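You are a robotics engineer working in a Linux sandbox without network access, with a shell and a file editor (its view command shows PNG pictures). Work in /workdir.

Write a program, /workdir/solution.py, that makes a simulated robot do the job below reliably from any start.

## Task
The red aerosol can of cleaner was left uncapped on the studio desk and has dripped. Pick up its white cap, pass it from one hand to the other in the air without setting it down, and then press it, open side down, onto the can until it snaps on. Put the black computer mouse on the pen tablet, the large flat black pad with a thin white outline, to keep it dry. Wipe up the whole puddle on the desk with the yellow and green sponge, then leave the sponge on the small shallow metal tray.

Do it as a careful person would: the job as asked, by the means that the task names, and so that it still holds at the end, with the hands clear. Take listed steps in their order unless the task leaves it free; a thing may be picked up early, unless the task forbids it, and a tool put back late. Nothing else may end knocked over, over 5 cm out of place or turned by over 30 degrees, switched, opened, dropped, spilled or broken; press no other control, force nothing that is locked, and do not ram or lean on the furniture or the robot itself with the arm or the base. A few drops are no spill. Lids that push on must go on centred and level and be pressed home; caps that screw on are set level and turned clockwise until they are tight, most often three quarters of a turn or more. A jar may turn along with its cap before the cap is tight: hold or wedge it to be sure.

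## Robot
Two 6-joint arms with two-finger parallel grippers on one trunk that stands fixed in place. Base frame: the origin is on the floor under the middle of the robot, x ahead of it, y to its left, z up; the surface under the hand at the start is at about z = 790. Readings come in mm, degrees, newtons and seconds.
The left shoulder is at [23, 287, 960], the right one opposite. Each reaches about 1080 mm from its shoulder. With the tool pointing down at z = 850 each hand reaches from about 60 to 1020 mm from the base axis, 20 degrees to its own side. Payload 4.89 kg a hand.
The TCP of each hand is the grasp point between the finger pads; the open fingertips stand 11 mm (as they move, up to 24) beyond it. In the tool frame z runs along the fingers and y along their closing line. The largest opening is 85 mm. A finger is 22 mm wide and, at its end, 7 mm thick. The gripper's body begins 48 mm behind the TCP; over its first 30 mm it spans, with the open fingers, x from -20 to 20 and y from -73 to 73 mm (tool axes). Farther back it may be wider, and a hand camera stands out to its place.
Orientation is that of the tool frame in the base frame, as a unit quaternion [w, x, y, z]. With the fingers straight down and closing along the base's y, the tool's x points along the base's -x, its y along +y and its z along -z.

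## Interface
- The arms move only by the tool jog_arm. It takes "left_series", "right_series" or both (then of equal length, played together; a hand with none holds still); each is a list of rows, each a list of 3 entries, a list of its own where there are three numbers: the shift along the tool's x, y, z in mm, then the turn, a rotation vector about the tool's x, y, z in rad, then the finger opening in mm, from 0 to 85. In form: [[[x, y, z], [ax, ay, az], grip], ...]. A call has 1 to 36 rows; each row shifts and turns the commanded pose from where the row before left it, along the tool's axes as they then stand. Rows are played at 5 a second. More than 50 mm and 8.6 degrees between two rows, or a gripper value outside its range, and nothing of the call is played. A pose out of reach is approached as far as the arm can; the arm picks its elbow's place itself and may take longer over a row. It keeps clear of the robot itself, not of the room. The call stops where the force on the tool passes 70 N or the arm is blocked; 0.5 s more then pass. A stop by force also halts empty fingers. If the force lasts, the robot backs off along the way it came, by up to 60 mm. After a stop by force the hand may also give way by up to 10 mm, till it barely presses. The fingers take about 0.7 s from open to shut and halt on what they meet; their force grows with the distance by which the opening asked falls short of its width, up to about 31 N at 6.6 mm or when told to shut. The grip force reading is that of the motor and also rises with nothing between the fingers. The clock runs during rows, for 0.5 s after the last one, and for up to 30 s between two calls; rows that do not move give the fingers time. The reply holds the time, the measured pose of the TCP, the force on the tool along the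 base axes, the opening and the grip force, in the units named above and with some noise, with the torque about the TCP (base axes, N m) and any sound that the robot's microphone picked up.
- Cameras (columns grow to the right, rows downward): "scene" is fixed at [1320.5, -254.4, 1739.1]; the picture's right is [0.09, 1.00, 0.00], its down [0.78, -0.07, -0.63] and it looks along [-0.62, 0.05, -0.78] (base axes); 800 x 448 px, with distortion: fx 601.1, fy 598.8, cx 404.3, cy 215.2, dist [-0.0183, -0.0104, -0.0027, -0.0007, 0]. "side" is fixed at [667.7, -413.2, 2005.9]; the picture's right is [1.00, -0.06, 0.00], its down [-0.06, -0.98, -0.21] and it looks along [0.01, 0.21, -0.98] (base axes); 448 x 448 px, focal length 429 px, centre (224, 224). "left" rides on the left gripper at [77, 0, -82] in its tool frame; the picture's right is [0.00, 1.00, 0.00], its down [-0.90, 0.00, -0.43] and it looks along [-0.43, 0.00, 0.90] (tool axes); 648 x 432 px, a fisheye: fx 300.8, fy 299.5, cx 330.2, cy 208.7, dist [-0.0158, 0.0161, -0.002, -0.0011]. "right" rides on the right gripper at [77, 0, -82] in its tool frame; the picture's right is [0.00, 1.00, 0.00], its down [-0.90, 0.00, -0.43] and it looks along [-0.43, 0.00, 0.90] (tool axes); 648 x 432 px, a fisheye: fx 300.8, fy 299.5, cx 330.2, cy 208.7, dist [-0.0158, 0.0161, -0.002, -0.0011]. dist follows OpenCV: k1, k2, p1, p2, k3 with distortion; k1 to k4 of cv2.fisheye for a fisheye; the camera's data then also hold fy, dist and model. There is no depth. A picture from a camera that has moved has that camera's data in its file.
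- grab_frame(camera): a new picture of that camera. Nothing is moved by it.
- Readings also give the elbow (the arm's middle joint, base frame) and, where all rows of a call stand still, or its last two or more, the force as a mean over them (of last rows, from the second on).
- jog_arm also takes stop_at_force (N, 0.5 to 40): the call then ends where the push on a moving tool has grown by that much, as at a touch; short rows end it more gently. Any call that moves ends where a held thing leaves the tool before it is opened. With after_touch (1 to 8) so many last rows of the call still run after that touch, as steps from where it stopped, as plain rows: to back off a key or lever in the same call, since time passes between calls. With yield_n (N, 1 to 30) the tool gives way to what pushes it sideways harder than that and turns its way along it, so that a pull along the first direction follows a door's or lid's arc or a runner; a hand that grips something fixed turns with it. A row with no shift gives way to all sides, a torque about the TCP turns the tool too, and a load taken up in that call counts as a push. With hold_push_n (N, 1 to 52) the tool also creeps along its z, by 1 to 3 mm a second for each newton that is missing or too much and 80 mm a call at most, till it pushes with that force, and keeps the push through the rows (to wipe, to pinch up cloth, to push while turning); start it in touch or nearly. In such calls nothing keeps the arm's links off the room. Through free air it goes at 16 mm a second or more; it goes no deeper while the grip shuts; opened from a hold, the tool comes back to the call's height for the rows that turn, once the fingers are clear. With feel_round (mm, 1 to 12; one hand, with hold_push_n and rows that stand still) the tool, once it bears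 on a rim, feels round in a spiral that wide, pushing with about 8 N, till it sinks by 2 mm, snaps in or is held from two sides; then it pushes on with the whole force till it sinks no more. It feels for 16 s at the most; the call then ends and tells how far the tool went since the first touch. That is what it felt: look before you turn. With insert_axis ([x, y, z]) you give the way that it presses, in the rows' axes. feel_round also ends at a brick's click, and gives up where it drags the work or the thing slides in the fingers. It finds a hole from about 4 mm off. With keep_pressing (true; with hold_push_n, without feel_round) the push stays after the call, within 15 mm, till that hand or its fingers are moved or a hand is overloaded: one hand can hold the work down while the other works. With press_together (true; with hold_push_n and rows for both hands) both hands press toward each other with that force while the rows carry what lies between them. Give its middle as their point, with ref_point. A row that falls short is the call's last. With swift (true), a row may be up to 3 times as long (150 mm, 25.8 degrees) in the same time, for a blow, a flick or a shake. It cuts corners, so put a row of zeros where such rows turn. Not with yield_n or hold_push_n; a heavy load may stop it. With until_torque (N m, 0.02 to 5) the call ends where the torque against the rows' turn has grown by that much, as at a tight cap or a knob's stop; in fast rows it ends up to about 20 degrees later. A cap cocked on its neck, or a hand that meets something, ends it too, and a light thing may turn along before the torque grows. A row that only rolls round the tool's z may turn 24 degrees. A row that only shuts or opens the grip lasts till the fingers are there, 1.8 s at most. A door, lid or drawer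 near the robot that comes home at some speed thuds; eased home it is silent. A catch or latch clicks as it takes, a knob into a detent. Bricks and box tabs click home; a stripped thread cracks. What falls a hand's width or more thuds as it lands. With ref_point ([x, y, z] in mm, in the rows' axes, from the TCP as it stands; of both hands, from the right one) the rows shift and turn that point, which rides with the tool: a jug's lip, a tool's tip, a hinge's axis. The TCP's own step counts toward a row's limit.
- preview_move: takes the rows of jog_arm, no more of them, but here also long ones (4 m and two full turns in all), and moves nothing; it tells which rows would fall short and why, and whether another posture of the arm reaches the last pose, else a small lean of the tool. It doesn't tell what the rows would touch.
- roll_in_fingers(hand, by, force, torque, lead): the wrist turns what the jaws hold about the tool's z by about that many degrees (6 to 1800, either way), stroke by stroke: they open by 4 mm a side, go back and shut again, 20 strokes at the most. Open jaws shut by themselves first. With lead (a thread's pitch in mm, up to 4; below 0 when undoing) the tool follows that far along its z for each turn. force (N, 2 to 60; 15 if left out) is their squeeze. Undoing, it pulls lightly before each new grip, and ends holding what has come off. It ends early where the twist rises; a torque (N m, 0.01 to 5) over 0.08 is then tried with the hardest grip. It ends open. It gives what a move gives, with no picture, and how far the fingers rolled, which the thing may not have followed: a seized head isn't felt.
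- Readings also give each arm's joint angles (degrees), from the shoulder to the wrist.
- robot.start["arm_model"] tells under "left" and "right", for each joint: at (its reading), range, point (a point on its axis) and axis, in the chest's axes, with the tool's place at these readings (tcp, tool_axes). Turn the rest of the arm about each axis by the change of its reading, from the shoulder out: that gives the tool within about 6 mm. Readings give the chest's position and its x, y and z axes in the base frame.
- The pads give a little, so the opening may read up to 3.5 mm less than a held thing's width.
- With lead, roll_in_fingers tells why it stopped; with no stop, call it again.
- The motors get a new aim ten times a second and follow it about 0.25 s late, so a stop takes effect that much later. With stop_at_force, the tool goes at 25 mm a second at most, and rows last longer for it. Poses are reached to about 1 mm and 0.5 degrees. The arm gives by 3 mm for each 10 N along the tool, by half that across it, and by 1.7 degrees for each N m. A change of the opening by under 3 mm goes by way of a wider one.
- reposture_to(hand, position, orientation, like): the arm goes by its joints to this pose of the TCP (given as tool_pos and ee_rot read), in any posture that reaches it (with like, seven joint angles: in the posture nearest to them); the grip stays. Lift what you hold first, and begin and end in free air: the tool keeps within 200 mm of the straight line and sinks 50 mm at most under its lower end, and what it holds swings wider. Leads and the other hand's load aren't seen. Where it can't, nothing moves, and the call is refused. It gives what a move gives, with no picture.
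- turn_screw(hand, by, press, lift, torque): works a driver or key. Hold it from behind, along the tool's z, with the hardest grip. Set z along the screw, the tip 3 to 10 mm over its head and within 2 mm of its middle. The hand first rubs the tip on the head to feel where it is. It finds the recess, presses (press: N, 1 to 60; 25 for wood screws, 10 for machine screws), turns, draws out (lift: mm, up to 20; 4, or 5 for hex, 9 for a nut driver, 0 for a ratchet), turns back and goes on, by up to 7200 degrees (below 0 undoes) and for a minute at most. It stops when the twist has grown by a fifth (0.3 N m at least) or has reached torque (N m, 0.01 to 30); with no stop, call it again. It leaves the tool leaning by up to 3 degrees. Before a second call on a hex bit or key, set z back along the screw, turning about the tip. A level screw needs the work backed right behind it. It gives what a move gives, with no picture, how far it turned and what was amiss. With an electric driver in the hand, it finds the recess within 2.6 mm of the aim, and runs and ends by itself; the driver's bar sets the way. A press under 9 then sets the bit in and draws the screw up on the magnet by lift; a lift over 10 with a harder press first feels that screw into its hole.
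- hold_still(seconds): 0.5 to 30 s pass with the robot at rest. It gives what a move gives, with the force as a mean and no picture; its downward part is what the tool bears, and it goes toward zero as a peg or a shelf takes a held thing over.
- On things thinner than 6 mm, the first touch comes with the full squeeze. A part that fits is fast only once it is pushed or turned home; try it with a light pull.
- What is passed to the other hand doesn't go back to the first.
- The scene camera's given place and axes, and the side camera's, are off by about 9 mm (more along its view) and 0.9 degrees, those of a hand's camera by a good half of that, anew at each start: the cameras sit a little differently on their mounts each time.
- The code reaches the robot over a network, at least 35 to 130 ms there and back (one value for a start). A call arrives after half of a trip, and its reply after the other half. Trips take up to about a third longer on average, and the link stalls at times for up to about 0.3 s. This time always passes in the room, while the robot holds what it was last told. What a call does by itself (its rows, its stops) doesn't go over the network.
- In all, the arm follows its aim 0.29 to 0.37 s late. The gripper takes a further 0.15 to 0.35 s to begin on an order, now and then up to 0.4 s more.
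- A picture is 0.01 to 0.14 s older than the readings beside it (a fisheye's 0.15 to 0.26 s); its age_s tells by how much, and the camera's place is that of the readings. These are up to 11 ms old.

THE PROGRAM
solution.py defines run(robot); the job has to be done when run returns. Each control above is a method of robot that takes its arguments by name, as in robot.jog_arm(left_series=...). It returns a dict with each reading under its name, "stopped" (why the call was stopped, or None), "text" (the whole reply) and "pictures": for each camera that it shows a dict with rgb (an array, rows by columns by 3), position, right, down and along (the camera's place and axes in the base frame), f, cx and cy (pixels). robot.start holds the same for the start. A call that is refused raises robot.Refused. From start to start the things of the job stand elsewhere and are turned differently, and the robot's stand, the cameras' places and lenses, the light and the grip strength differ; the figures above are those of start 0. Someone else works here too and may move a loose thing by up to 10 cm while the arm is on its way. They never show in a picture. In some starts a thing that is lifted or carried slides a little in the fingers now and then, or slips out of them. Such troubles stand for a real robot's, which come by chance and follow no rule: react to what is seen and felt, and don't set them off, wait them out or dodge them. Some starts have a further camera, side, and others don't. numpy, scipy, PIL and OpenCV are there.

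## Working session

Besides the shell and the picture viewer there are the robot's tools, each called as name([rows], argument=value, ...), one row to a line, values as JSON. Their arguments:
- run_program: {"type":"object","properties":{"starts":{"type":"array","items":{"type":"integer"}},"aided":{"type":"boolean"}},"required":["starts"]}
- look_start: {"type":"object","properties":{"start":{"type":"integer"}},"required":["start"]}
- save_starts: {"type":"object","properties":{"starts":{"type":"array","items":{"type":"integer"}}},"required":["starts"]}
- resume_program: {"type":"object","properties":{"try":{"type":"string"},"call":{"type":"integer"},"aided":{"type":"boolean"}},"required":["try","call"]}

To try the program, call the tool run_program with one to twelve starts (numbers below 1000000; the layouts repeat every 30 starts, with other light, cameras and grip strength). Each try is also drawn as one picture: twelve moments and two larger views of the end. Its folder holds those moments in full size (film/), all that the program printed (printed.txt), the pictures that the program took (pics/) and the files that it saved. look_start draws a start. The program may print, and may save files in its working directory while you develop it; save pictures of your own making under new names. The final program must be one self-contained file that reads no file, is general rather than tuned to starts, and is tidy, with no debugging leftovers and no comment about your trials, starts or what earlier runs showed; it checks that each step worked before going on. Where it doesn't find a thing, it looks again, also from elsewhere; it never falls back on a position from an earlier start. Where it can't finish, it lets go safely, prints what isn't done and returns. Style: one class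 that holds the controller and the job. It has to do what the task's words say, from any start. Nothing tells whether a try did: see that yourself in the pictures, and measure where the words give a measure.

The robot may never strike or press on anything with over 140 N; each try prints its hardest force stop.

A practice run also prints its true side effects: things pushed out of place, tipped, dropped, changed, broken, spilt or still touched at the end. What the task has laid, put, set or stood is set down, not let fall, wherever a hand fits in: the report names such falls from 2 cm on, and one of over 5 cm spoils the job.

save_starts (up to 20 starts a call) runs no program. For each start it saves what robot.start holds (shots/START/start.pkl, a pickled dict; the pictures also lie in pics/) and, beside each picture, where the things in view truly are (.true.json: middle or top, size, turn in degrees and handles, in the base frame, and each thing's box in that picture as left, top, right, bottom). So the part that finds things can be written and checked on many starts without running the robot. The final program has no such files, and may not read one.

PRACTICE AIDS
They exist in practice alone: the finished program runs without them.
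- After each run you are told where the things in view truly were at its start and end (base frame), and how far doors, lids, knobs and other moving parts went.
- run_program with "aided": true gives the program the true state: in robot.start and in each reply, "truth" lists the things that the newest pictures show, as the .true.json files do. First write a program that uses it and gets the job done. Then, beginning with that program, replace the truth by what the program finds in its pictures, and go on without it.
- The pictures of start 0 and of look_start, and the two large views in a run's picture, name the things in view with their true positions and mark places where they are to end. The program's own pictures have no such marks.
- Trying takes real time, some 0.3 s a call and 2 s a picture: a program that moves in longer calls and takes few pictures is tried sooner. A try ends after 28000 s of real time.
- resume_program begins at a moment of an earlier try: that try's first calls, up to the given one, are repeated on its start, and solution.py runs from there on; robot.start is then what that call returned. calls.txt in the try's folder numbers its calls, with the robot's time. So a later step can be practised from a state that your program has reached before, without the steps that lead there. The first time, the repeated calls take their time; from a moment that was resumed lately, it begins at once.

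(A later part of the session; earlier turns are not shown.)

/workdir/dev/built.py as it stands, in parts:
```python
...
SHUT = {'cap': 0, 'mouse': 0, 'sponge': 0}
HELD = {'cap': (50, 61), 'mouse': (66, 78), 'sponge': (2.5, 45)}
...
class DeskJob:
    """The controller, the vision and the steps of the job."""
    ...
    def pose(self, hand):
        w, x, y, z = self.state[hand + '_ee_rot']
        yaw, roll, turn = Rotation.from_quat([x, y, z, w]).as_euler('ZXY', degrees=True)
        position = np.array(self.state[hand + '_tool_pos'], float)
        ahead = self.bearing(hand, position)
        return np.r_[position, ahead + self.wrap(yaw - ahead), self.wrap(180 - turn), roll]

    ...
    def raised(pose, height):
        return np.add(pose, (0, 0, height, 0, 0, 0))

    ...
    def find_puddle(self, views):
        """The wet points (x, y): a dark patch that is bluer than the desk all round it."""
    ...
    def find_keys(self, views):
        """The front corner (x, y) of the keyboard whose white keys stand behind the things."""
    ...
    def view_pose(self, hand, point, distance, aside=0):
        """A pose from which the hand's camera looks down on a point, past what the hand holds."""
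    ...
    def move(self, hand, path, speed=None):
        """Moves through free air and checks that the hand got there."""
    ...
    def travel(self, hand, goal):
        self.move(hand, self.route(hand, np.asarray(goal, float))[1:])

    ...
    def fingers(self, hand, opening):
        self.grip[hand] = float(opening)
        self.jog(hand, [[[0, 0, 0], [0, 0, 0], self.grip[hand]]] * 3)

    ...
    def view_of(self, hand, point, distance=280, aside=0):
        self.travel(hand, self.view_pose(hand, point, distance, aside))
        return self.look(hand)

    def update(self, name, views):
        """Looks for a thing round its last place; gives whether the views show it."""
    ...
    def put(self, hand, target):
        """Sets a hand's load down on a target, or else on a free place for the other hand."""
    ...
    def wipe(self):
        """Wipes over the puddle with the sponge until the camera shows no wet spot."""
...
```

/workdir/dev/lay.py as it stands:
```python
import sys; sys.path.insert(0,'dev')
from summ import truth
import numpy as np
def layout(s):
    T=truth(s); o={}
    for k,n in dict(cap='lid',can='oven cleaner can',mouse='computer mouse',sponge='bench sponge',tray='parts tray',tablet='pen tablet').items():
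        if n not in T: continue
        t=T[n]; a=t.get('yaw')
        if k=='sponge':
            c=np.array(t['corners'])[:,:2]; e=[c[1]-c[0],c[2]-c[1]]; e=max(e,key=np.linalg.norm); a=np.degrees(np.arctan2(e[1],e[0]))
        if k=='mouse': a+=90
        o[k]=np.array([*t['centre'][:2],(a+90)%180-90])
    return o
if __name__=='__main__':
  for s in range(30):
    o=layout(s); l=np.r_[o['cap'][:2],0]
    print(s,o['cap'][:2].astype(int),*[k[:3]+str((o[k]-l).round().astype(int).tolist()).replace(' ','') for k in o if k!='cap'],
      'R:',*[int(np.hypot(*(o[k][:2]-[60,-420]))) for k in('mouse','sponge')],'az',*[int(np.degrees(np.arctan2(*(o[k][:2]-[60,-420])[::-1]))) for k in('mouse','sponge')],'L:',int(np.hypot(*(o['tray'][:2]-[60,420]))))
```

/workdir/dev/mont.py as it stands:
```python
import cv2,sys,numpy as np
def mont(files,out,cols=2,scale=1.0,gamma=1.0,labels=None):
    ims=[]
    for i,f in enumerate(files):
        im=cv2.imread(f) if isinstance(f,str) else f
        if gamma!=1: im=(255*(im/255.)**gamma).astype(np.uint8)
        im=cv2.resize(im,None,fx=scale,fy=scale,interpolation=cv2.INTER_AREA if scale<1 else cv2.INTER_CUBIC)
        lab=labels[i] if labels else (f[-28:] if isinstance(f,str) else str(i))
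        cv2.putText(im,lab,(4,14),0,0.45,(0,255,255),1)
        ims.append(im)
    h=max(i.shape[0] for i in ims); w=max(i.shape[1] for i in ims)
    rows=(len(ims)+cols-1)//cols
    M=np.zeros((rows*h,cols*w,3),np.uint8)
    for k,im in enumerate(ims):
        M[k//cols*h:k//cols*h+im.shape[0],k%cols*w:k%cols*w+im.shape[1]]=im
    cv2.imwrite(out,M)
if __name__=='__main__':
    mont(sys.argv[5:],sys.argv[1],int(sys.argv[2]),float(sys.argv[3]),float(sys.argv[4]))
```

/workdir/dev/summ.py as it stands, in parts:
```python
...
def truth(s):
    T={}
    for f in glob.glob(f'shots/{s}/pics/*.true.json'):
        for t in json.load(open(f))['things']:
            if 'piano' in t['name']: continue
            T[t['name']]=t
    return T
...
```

```bash
cd /workdir; head -30 runs/010_start9/out.txt; cat runs/010_start9/printed.txt | tail -20; cat dev/showlog.py; python dev/showlog.py runs/010_start9 "22 23 24 25 31 32" 3 0.8
```

```text
  20.9 [8]   find tablet [ 614.6 -559.   790.   107.3] 0.69@614,-558 0.56@621,-580 0.56@621,-580
  20.9 [8] the tablet is at [ 615. -559.]
  20.9 [8]   find tray [ 549.5 -184.7  790.   126.9] 0.60@549,-184 0.27@620,416 0.26@730,386
  20.9 [8] the tray is at [ 550. -185.]
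  20.9 [8]   find can [705.8 -54.8 790.  -75.9] 0.61@705,-54 0.06@453,-899
  20.9 [8] the can is at [706. -55.]
  20.9 [8]   find cap [580.4 -80.8 790.   81.3] 0.94@580,-80 0.07@968,-216
  20.9 [8] the cap is at [580. -81.]
  20.9 [8]   find mouse [582.9 208.2 790.  163.5] 0.58@582,208 0.19@553,-190
  20.9 [8] the mouse is at [583. 208.]
  20.9 [8]   find sponge [727.3 210.  790.   14.1] 0.76@727,210 0.76@727,210 0.41@747,214
  20.9 [8] the sponge is at [727. 210.]
  51.8 [9]   find cap [580.5 -81.  790.   81.3] 0.96@580,-80 0.96@580,-81 0.25@471,-171
  60.4 [9]   grip left [579.8 -80.5 837.  -78.9  -0.   -0.3] 56.0 42.4
  77.0 [11] hand-over fit 0.58 [ 0.8 -1.2 -0.3  0.  -1.6 -1.5]
  85.1 [11]   grip right [ 605.   -83.6 1027.6   32.1   83.3   -0.1] 55.7 42.5
  90.1 [11] the cap is passed from the left hand to the right
  96.8 [12]   find can [705.5 -54.2 790.  -59.4] 0.64@705,-54 0.61@705,-54 0.61@705,-54
 103.8 [14] cap in hand 0.65 [ 0.4  0.3 -0.2  0.   2.3  0.3]
 103.8 [14]   find can [704.  -51.8 790.  -53.6] 0.58@704,-51 0.53@704,-52 0.52@704,-52
 113.5 [14]   right [699.4 -54.9 976.3  29.4  83.6  -0. ] F[0.3, 0.3, 0.5] stopped in row 16 (right hand): the force on  snap
 113.5 [14] press snap [ 0.6 -0.   0.3 -0.1  1.  -0. ] [0.3, 0.3, 0.5]
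 115.2 [15] cap on can 0.60 [ 0.   0.   0.   0.   6.5 -1.7]
 117.8 [15] done: cap pressed onto the can
 129.9 [16]   find mouse [581.4 208.2 790.  163.7] 0.57@581,208 0.56@581,208 0.26@585,95
 138.3 [16]   grip right [582.4 208.  808.7 -16.3   0.2  -0.4] 73.6 42.6
 158.9 [17]   find tablet [ 615.1 -559.1  790.   107.3] 0.62@615,-559 0.36@605,-528 0.29@623,-580
 167.8 [17]   right [ 615.3 -560.   817.2    0.1   -0.2    0.1] F[-0.2, -0.1, 0.4] stopped in row 25 (right hand): the force on  
 172.3 [17] the mouse is set down at [ 615. -560.]
 172.3 [18]   find mouse [ 614.2 -561.1  798.    -0.5] 0.74@614,-561 0.74@614,-561 0.29@639,-570
Not done: sponge on the tray
import sys,pickle; sys.path.insert(0,'/workdir/dev')
from mont import mont
L=pickle.load(open(sys.argv[1]+'/log.pkl','rb'))
idx=eval(sys.argv[2]) if len(sys.argv)>2 else range(len(L))
cols=int(sys.argv[3]) if len(sys.argv)>3 else 3
sc=float(sys.argv[4]) if len(sys.argv)>4 else 1
mont([L[i]['pic']['rgb'][:,:648,::-1].copy() if L[i]['cam']!='scene' else L[i]['pic']['rgb'][:,76:724,::-1].copy() for i in idx],'/workdir/dev/m1.png',cols,sc,0.8,[f"{i} {L[i]['cam']} {L[i]['tag']}" for i in idx])Traceback (most recent call last):
  File "/workdir/dev/showlog.py", line 4, in <module>
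    idx=eval(sys.argv[2]) if len(sys.argv)>2 else range(len(L))
        ~~~~^^^^^^^^^^^^^
  File "<string>", line 1
    22 23 24 25 31 32
       ^^
SyntaxError: invalid syntax
```

View /workdir/dev/m1.png

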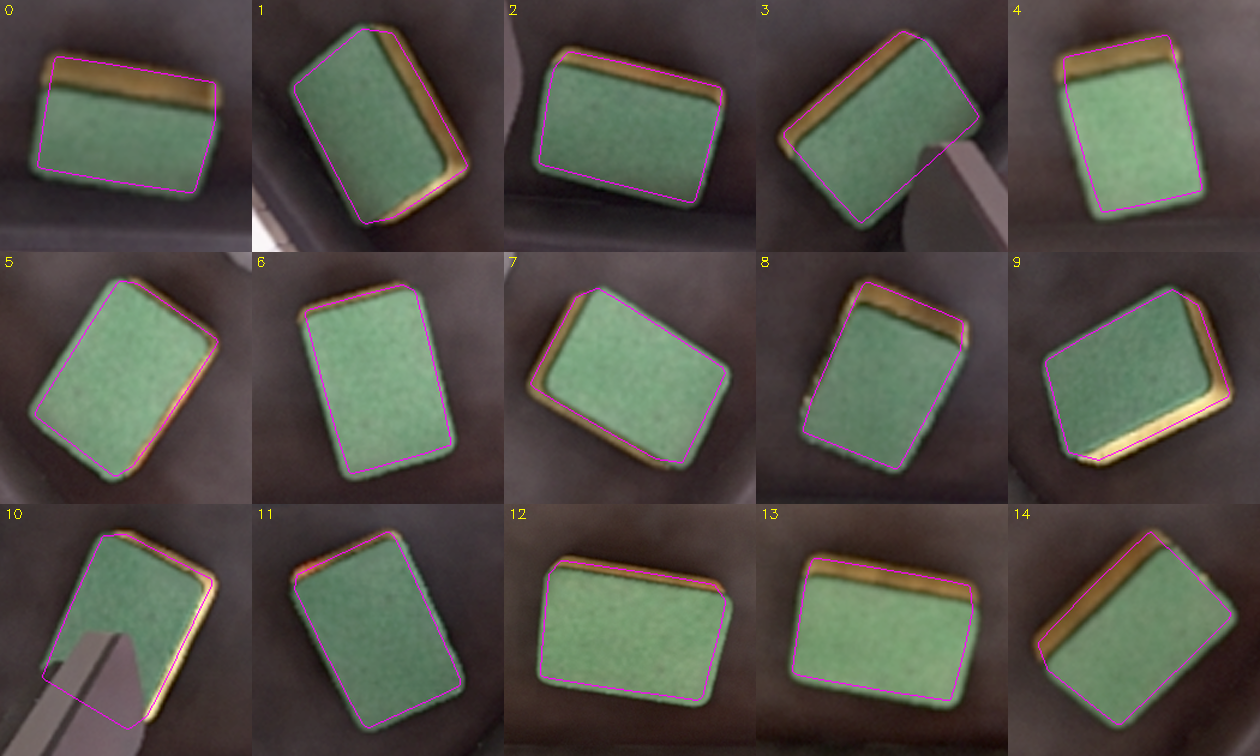

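```bash
cd /workdir; python dev/showlog.py runs/010_start9 "[22,23,24,25,31,32]" 3 0.8; python - <<'E'
import pickle
L=pickle.load(open('/workdir/runs/010_start9/log.pkl','rb'))
for i in range(21,34):
    print(i,L[i]['cam'],L[i]['r']['time'],{k:[v.get('middle') or v.get('top'),v.get('turn')] for k,v in L[i]['truth'].items() if 'tray' in k or 'sponge' in k})
print(L[23]['truth'].keys())
print([v for k,v in L[23]['truth'].items() if 'sponge' in k])
E
sed -n '/^ *[0-9]* .*2[45][0-9]\./p' runs/010_start9/calls.txt | cut -c1-250 | head -30
```

```text
21 left 234.0 {'bench sponge': [None, None], 'parts tray': [None, None]}
22 left 243.2 {'bench sponge': [None, None], 'parts tray': [None, None]}
23 left 256.6 {'bench sponge': [None, None], 'parts tray': [None, None]}
24 left 264.1 {'bench sponge': [None, None], 'parts tray': [None, None]}
25 left 280.6 {'bench sponge': [None, None], 'parts tray': [None, None]}
26 left 295.0 {'bench sponge': [None, None], 'parts tray': [None, None]}
27 right 304.6 {'bench sponge': [None, None], 'parts tray': [None, None]}
28 right 304.6 {'bench sponge': [None, None], 'parts tray': [None, None]}
29 left 319.5 {'bench sponge': [None, None], 'parts tray': [None, None]}
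30 left 335.8 {'bench sponge': [None, None], 'parts tray': [None, None]}
31 left 348.7 {'bench sponge': [None, None], 'parts tray': [None, None]}
32 right 358.3 {'bench sponge': [None, None], 'parts tray': [None, None]}
33 right 367.4 {'bench sponge': [None, None], 'parts tray': [None, None]}
dict_keys(['lid', 'oven cleaner can', 'computer mouse', 'pen tablet', 'bench sponge', 'parts tray', 'clip launcher track one pan knob', 'clip launcher track two pan knob', 'clip launcher track three pan knob', 'clip launcher track four pan knob', 'clip launcher track five pan knob', 'clip launcher track six pan knob', 'clip launcher tap button', 'clip launcher scene button', 'clip launcher stop all button', 'clip launcher track eight clip one button', 'clip launcher track eight clip four button', 'clip launcher track eight clip three button', 'clip launcher track eight clip five button', 'clip launcher track eight clip two button'])
[{'name': 'bench sponge', 'centre': [532.0, -69.0, 813.0], 'corners': [[565.0, -113.0, 810.0], [562.0, -23.0, 804.0], [498.0, -25.0, 817.0], [501.0, -114.0, 821.0]], 'top_z': 837.0}]
80 243.2 s jog_arm
81 243.3 s grab_frame
82 247.0 s jog_arm
83 251.9 s jog_arm
84 254.1 s jog_arm
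85 256.6 s jog_arm
86 256.7 s grab_frame
```

View /workdir/dev/m1.png

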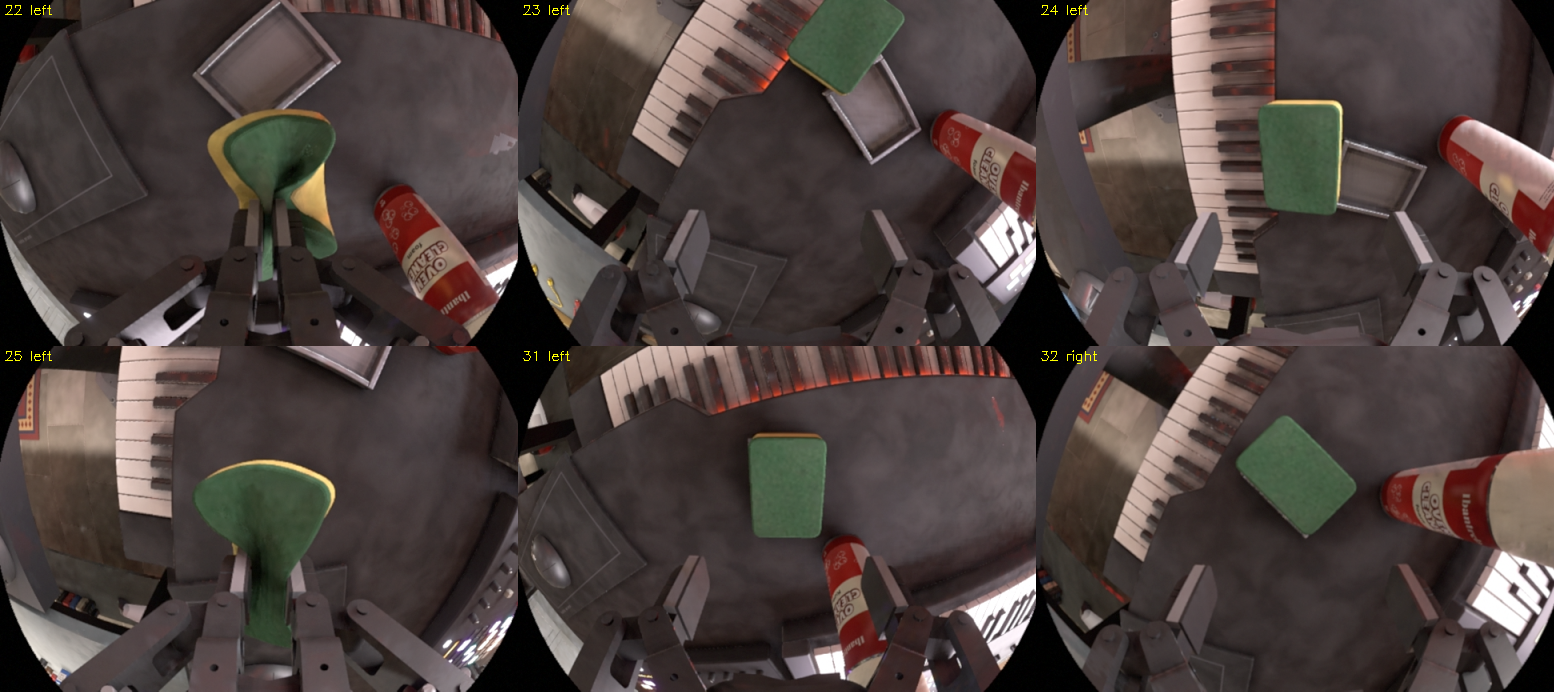

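```bash
cd /workdir; ls runs/010_start9/film; sed -n 60,90p runs/010_start9/calls.txt; python - <<'E'
import pickle
L=pickle.load(open('/workdir/runs/010_start9/log.pkl','rb'))
for i in range(20,33):
    print(i,L[i]['cam'],L[i]['r']['time'],L[i]['r']['left_tool_pos'],L[i]['r']['left_opening'],{k:(v['centre'],v.get('top_z')) for k,v in L[i]['truth'].items() if 'tray' in k or 'sponge' in k})
print(L[22]['truth']['bench sponge'])
print(L[21]['truth']['bench sponge'])
print(L[20]['truth']['bench sponge'])
E
```

```text
00_0s.png
01_47s.png
02_77s.png
03_103s.png
04_138s.png
05_190s.png
06_257s.png
07_332s.png
08_422s.png
09_530s.png
10_656s.png
11_776s.png
60 175.8 s grab_frame
61 176.4 s grab_frame
62 180.3 s jog_arm
63 184.3 s jog_arm
64 184.3 s grab_frame
65 186.1 s jog_arm
66 190.0 s jog_arm
67 193.8 s jog_arm
68 195.9 s jog_arm
69 197.0 s jog_arm
70 202.7 s jog_arm
71 206.2 s jog_arm
72 211.4 s jog_arm
73 216.9 s jog_arm
74 222.6 s jog_arm
75 228.2 s jog_arm
76 230.3 s jog_arm
77 231.5 s jog_arm
78 234.0 s jog_arm
79 234.1 s grab_frame
80 243.2 s jog_arm
81 243.3 s grab_frame
82 247.0 s jog_arm
83 251.9 s jog_arm
84 254.1 s jog_arm
85 256.6 s jog_arm
86 256.7 s grab_frame
87 264.1 s jog_arm
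88 264.2 s grab_frame
89 266.1 s jog_arm
90 270.0 s jog_arm
20 left 184.3 [728.2, 208.8, 922.2] 84.8 {'bench sponge': ([726.0, 211.0, 806.0], 822.0), 'parts tray': ([549.0, -184.0, 797.0], None)}
21 left 234.0 [663.4, 72.1, 977.9] 5.1 {'bench sponge': ([662.0, 80.0, 943.0], 968.0), 'parts tray': ([549.0, -184.0, 797.0], None)}
22 left 243.2 [622.7, -191.0, 909.9] 5.1 {'bench sponge': ([621.0, -183.0, 874.0], 899.0), 'parts tray': ([549.0, -184.0, 797.0], None)}
23 left 256.6 [550.7, -184.2, 947.0] 80.6 {'bench sponge': ([532.0, -69.0, 813.0], 837.0), 'parts tray': ([605.0, -102.0, 797.0], None)}
24 left 264.1 [532.0, -64.9, 924.1] 85.3 {'bench sponge': ([532.0, -69.0, 813.0], 837.0), 'parts tray': ([605.0, -102.0, 797.0], None)}
25 left 280.6 [561.0, -256.2, 908.7] 16.2 {'bench sponge': ([559.0, -254.0, 887.0], 916.0), 'parts tray': ([593.0, -102.0, 797.0], None)}
26 left 295.0 [551.3, -183.0, 932.6] 80.4 {'bench sponge': ([551.0, -182.0, 810.0], 831.0), 'parts tray': ([593.0, -102.0, 797.0], None)}
27 right 304.6 [451.2, 430.4, 1149.6] 80.4 {'bench sponge': ([551.0, -182.0, 810.0], 831.0), 'parts tray': ([593.0, -102.0, 797.0], None)}
28 right 304.6 [451.2, 430.4, 1149.6] 80.4 {'bench sponge': ([551.0, -182.0, 810.0], 831.0), 'parts tray': ([593.0, -102.0, 797.0], None)}
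29 left 319.5 [551.3, -182.8, 922.2] 85.1 {'bench sponge': ([551.0, -182.0, 810.0], 831.0), 'parts tray': ([593.0, -102.0, 797.0], None)}
30 left 335.8 [631.3, -166.4, 907.1] 6.0 {'bench sponge': ([627.0, -167.0, 875.0], 898.0), 'parts tray': ([593.0, -102.0, 797.0], None)}
31 left 348.7 [594.1, -102.6, 951.1] 80.9 {'bench sponge': ([590.0, -99.0, 820.0], 836.0), 'parts tray': ([593.0, -102.0, 797.0], None)}
32 right 358.3 [448.3, 429.1, 1151.3] 80.9 {'bench sponge': ([590.0, -99.0, 820.0], 836.0), 'parts tray': ([593.0, -102.0, 797.0], None)}
{'name': 'bench sponge', 'centre': [621.0, -183.0, 874.0], 'corners': [[663.0, -215.0, 873.0], [660.0, -150.0, 881.0], [580.0, -155.0, 871.0], [583.0, -217.0, 875.0]], 'top_z': 899.0}
{'name': 'bench sponge', 'centre': [662.0, 80.0, 943.0], 'corners': [[705.0, 50.0, 942.0], [699.0, 114.0, 950.0], [620.0, 107.0, 927.0], [625.0, 44.0, 944.0]], 'top_z': 968.0}
{'name': 'bench sponge', 'centre': [726.0, 211.0, 806.0], 'corners': [[777.0, 193.0, 793.0], [762.0, 251.0, 807.0], [675.0, 229.0, 819.0], [690.0, 171.0, 793.0]], 'top_z': 822.0}
```

```bash
cd /workdir; cat > dev/wrap.py <<'E'
import sys,pickle,traceback,copy,time; sys.path.insert(0,'/workdir/dev')
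import numpy as np
np.set_printoptions(suppress=True,precision=1,linewidth=200)
import built
class Count:
    def __init__(s,robot,dev): s.r=robot; s.dev=dev; s.start=robot.start; s.Refused=robot.Refused; s.n=0
    def __getattr__(s,k):
        f=getattr(s.r,k)
        def g(**a):
            s.dev.snap(s.n); r=f(**a); s.n+=1
            for t in r.get('truth') or []:
                if 'key' not in t['name'] and 'clip' not in t['name']: s.dev.truth[t['name']]=t
            return r
        return g
OWN=('robot','state','log','out','truth','t0','snaps','fits','excess')
class Dev(built.DeskJob):
    def __init__(s,robot):
        super().__init__(Count(robot,s)); s.log=[]; s.out=open('out.txt','w',buffering=1); s.truth={}; s.t0=time.time(); s.snaps={}; s.fits=[]
    def snap(s,n): s.snaps[n]=copy.deepcopy({k:v for k,v in s.__dict__.items() if k not in OWN})
    def restore(s,run,n):
        s.__dict__.update(pickle.load(open(f'/workdir/runs/{run}/snaps.pkl','rb'))[n]); s.robot.n=n; return s
    def say(s,t): print(f'{s.state["time"]:6.1f} c{s.robot.n} [{len(s.log)}] {t}',file=s.out)
    def shot(s,cam,tag=''):
        r=s.robot.grab_frame(camera=cam); s.keep(cam,r['pictures'][cam],tag)
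    def keep(s,cam,pic,tag=''):
        s.log.append(dict(cam=cam,tag=tag,pic=pic,r={k:v for k,v in s.state.items() if k not in('pictures','truth','text')},truth=dict(s.truth),load=copy.deepcopy(s.load),place=copy.deepcopy(s.place),mount=dict(s.mount)))
    def make_view(s,hand,pic):
        s.keep(hand,pic); return super().make_view(hand,pic)
    def find(s,name,views,*a,**k):
        p=super().find(name,views,*a,**k)
        s.say(f'  find {name} {None if p is None else p} '+' '.join(f'{f[0]:.2f}@{int(f[1][0])},{int(f[1][1])}' for f in sorted(s.fits,key=lambda f:-f[0])[:3])); return p
    def jog(s,hand,rows,**o):
        try: return super().jog(hand,rows,**o)
        finally:
            if s.state['stopped'] or s.state.get('heard'): s.say(f"  {hand} {s.pose(hand)} F{s.state[hand+'_force']} {(s.state['stopped'] or '')[:60]} {s.state.get('heard') or ''}")
    def close_on(s,hand,*a,**k):
        super().close_on(hand,*a,**k); s.say(f"  grip {hand} {s.pose(hand)} {s.state[hand+'_opening']} {s.state[hand+'_gripper_force']}")
    def go(s,f=None):
        try: (f or s.run)()
        except Exception: traceback.print_exc(file=s.out); print('CRASH')
        s.say(f'real {time.time()-s.t0:.0f} {s.mount}'); pickle.dump(s.log,open('log.pkl','wb')); pickle.dump(s.snaps,open('snaps.pkl','wb'))
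E
cat dev/off.py | head -60
cat > solution.py <<'E'
import sys,pickle; sys.path.insert(0,'/workdir/dev')
from wrap import Dev,np,built
def run(robot):
    j=Dev(robot)
    def f():
        L=pickle.load(open('/workdir/runs/010_start9/log.pkl','rb'))
        j.mount=L[20]['mount']; j.place=L[20]['place']; j.capped=True
        st=j.state; views=[]
        for e in L[:8]:
            j.state=e['r']; views.append(built.DeskJob.make_view(j,e['cam'],e['pic']))
        j.state=st
        j.keys=j.find_keys(views); j.wet=j.puddle=j.find_puddle(views); j.front=j.wet[:,0].min()
        j.grip['left']=76.
        j.travel('right',j.view_pose('right',j.place['sponge']+(-100,-230,0,0,0,0),300)) if 0 else None
        for o in (60,52,44,36):
            j.fingers('left',o); j.say(f"{o} {j.state['left_opening']} {j.state['left_gripper_force']} {j.state['left_force']}"); 
        j.shot('left','36')
        built.SHUT['sponge']=36; built.HELD['sponge']=(36.5,55)
        j.close_on('left','sponge',np.array([727.5,210.6,790,14.3,0,0])); j.load['left']['tilt']=np.zeros(2)
        j.move('left',j.raised(j.pose('left'),50),15); j.shot('left','lift'); j.shot('scene')
        j.say(f"{j.state['left_opening']} {j.state['left_gripper_force']} {j.truth['bench sponge']}")
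        j.wipe()
        j.say(f"{j.pose('left')} {j.state['left_opening']} {j.state['left_gripper_force']} {j.truth['bench sponge']}")
        j.update('tray',[j.view_of('left',j.place['tray'],200)])
        j.put('left','tray')
        j.say(f"{j.truth['bench sponge']} {j.truth['parts tray']}")
    j.go(f)
E
```

```text
import sys,pickle,time,types,os,glob,json; sys.path.insert(0,'/workdir/dev')
import numpy as np, cv2
np.set_printoptions(suppress=True, precision=2, linewidth=200)
from scipy.spatial.transform import Rotation
from mont import mont
from lay import layout
def module(parts=None):
    src=''.join(open(f'/workdir/dev/p_{p}.py').read() for p in (parts or ['head','cam','find','plan','move','job']) if os.path.exists(f'/workdir/dev/p_{p}.py'))
    open('/workdir/dev/built.py','w').write(src)
    import built; return built
B=module()
def job(start): return B.DeskJob(types.SimpleNamespace(start=start))
def survey(s,run='008'):
    L=pickle.load(open(f'/workdir/runs/{run}_start{s}/log.pkl','rb'))
    j=job(L[0]['r']); V=[]
    for e in L:
        if e['cam'] not in('left','right'): V.append(None); continue
        j.state=e['r']; V.append(j.make_view(e['cam'],e['pic']))
    f=f'/tmp/mount{run}_{s}.pkl'
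    if os.path.exists(f): j.mount=pickle.load(open(f,'rb')); [j.mask(v) for v in V if v]
    else:
        t=time.time(); j.calibrate([v for v in V if v]); pickle.dump(j.mount,open(f,'wb')); print(s,j.mount,time.time()-t)
    return j,V,L
def shot(s):
    st=pickle.load(open(f'/workdir/shots/{s}/start.pkl','rb')); j=job(st)
    return j,[j.make_view(h,st['pictures'][h]) for h in('left','right')]
def fused(j,V,area,z,step,steep=50):
    g=j.grid(area,z,step); A=0;W=0
    for v in V:
        o,w=j.top_view(v,'rgb',g,steep); A=A+o*w[...,None]; W=W+w
    return (A/np.maximum(W,1e-3)[...,None]).astype(np.uint8)[...,::-1].copy()
def gam(im,g=.6): return (255*(im/255.)**g).astype(np.uint8)
```

resume_program(try="010_start9", call=66, aided=true)

```text
start 9: the program ran to its end; ended at 264 s after 27 calls; force stops 0; side effects: none; picture: runs/011_start9/film.png
truly, at the start (base frame, mm): lid middle [580.0, -80.0, 816.0], turned -90.0 degrees; oven cleaner can middle [705.0, -54.0, 887.0], turned -31.0 degrees; computer mouse middle [582.0, 209.0, 811.0], turned 74.0 degrees; pen tablet middle [625.0, -555.0, 794.0], turned 107.0 degrees; bench sponge middle [726.0, 211.0, 806.0]; parts tray middle [549.0, -184.0, 797.0], turned -53.0 degrees; stage piano g sharp seven key middle [477.0, -253.0, 736.0], turned to -0.0 degrees (shut 0.0, open 3.0); stage piano f sharp seven key middle [477.0, -227.0, 736.0], turned to -0.0 degrees (shut 0.0, open 3.0); stage piano a sharp seven key middle [477.0, -279.0, 736.0], turned to -0.0 degrees (shut 0.0, open 3.0); stage piano d sharp seven key middle [477.0, -184.0, 736.0], turned to -0.0 degrees (shut 0.0, open 3.0); stage piano c sharp seven key middle [477.0, -156.0, 736.0], turned to -0.0 degrees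 (shut 0.0, open 3.0); stage piano g seven key middle [439.0, -240.0, 728.0], turned to -0.0 degrees (shut 0.0, open 3.0); stage piano a seven key middle [439.0, -266.0, 728.0], turned to -0.0 degrees (shut 0.0, open 3.0); stage piano f seven key middle [440.0, -215.0, 728.0], turned to -0.0 degrees (shut 0.0, open 3.0); stage piano b seven key middle [440.0, -291.0, 728.0], turned to -0.0 degrees (shut 0.0, open 3.0); stage piano e seven key middle [441.0, -196.0, 728.0], turned to -0.0 degrees (shut 0.0, open 3.0)
truly, at the end (base frame, mm): lid middle [702.0, -54.0, 980.0], turned -72.0 degrees; oven cleaner can middle [702.0, -54.0, 887.0], turned -31.0 degrees; computer mouse middle [615.0, -560.0, 819.0], turned 90.0 degrees; pen tablet middle [625.0, -555.0, 794.0], turned 107.0 degrees; bench sponge middle [547.0, -181.0, 820.0]; parts tray middle [549.0, -184.0, 797.0], turned -53.0 degrees; stage piano d sharp seven key middle [477.0, -184.0, 736.0], turned to -0.0 degrees (shut 0.0, open 3.0); stage piano c sharp seven key middle [477.0, -156.0, 736.0], turned to -0.0 degrees (shut 0.0, open 3.0); stage piano f sharp seven key middle [477.0, -227.0, 736.0], turned to -0.0 degrees (shut 0.0, open 3.0); stage piano g sharp seven key middle [477.0, -253.0, 736.0], turned to -0.0 degrees (shut 0.0, open 3.0); stage piano a sharp six key middle [477.0, -114.0, 736.0], turned to -0.0 degrees (shut 0.0, open 3.0); stage piano a sharp seven key middle [477.0, -279.0, 736.0], turned to -0.0 degrees (shut 0.0, open 3.0); stage piano g sharp six key middle [477.0, -88.0, 736.0], turned to -0.0 degrees (shut 0.0, open 3.0); stage piano d seven key middle [442.0, -170.0, 728.0], turned to -0.0 degrees (shut 0.0, open 3.0); stage piano e seven key middle [441.0, -196.0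, 728.0], turned to -0.0 degrees (shut 0.0, open 3.0); stage piano f seven key middle [440.0, -215.0, 728.0], turned to -0.0 degrees (shut 0.0, open 3.0)
truly, parts that move: stage piano g sharp seven key turns from 0 (shut) to 3 (open) degrees: -0 at the start, -0 to -0 on the way, -0 at the end; stage piano f sharp seven key turns from 0 (shut) to 3 (open) degrees: -0 at the start, -0 to -0 on the way, -0 at the end; stage piano a sharp seven key turns from 0 (shut) to 3 (open) degrees: -0 at the start, -0 to -0 on the way, -0 at the end; stage piano d sharp seven key turns from 0 (shut) to 3 (open) degrees: -0 at the start, -0 to -0 on the way, -0 at the end; stage piano c sharp seven key turns from 0 (shut) to 3 (open) degrees: -0 at the start, -0 to -0 on the way, -0 at the end; stage piano g seven key turns from 0 (shut) to 3 (open) degrees: -0 at the start, -0 to -0 on the way, -0 at the end; stage piano a seven key turns from 0 (shut) to 3 (open) degrees: -0 at the start, -0 to -0 on the way, -0 at the end; stage piano f seven key turns from 0 (shut) to 3 (open) degrees: -0 at the start, -0 to -0 on the way, -0 at the end
```

```bash
cd /workdir; cut -c1-330 runs/011_start9/out.txt; cat runs/011_start9/calls.txt | tail -30 | head -5; python dev/showlog.py runs/011_start9 "range(len(L))" 3 0.7
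```

```text
 191.5 c1 [0] 60 60.5 2.3 [-0.2, -0.2, 1.2]
 193.2 c2 [0] 52 51.7 4.8 [-0.1, 0.1, 3.2]
 195.0 c3 [0] 44 44.9 6.4 [-0.4, 1.1, 4.5]
 197.4 c4 [0] 36 38.3 8.7 [0.0, 0.4, 5.6]
 198.8 c6 [1]   grip left [730.9 209.8 825.9  14.2   0.5  -0.1] 38.3 8.7
 202.1 c10 [3] 37.5 6.4 {'name': 'bench sponge', 'centre': [727.0, 209.0, 850.0], 'corners': [[776.0, 189.0, 840.0], [760.0, 250.0, 839.0], [678.0, 229.0, 836.0], [694.0, 167.0, 837.0]], 'top_z': 869.0}
 212.4 c12 [3]   left [557.2 -19.9 832.2   0.    0.2   0. ] F[-0.2, -0.3, 2.1] stopped in row 18 (left hand): the force on the tool changed 
 212.4 c12 [3] wiping 4 lanes at [557. -20. 832.   0.   0.   0.]
 240.1 c20 [4] 0 mm2 still wet, True
 240.1 c20 [4] [662.5  74.4 978.5  -2.5   0.1  -0.3] 37.6 6.5 {'name': 'bench sponge', 'centre': [659.0, 74.0, 952.0], 'corners': [[702.0, 104.0, 941.0], [618.0, 108.0, 938.0], [615.0, 44.0, 940.0], [700.0, 41.0, 942.0]], 'top_z': 972.0}
 250.4 c22 [5]   find tray [ 550.5 -184.4  790.   126.8    0.     0. ] 0.84@550,-184 0.36@534,-162 0.34@500,-225
 259.3 c24 [5]   left [ 549.7 -184.1  841.5  -53.2    0.1    0.1] F[-0.3, 0.4, 1.8] stopped in row 24 (left hand): the force on the tool changed 
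 263.8 c26 [5] the sponge is set down at [ 550. -184.]
 263.8 c27 [6]   find sponge [ 548.  -182.   804.   -53.6    0.     0. ] 0.85@548,-182 0.85@548,-182 0.85@547,-181
 263.8 c27 [6] {'name': 'bench sponge', 'centre': [547.0, -181.0, 820.0], 'corners': [[598.0, -200.0, 832.0], [545.0, -127.0, 807.0], [496.0, -163.0, 807.0], [550.0, -235.0, 832.0]], 'top_z': 836.0} {'name': 'parts tray', 'centre': [549.0, -184.0, 797.0], 'size': [94.0, 70.0, 14.0], 'yaw': -53.0, 'tilt': 0, 'foot_top_z': [790.0,
 263.8 c27 [6] real 260 {'left': array([-1.4,  1. ,  0.3, -0.3,  0.1, -0.1]), 'right': array([-2.6, -2. ,  6.4, -0.3, -1. , -0.1])}
64 182.6 s grab_frame
65 184.4 s jog_arm
66 188.3 s jog_arm
67 191.5 s jog_arm
68 193.2 s jog_arm
```

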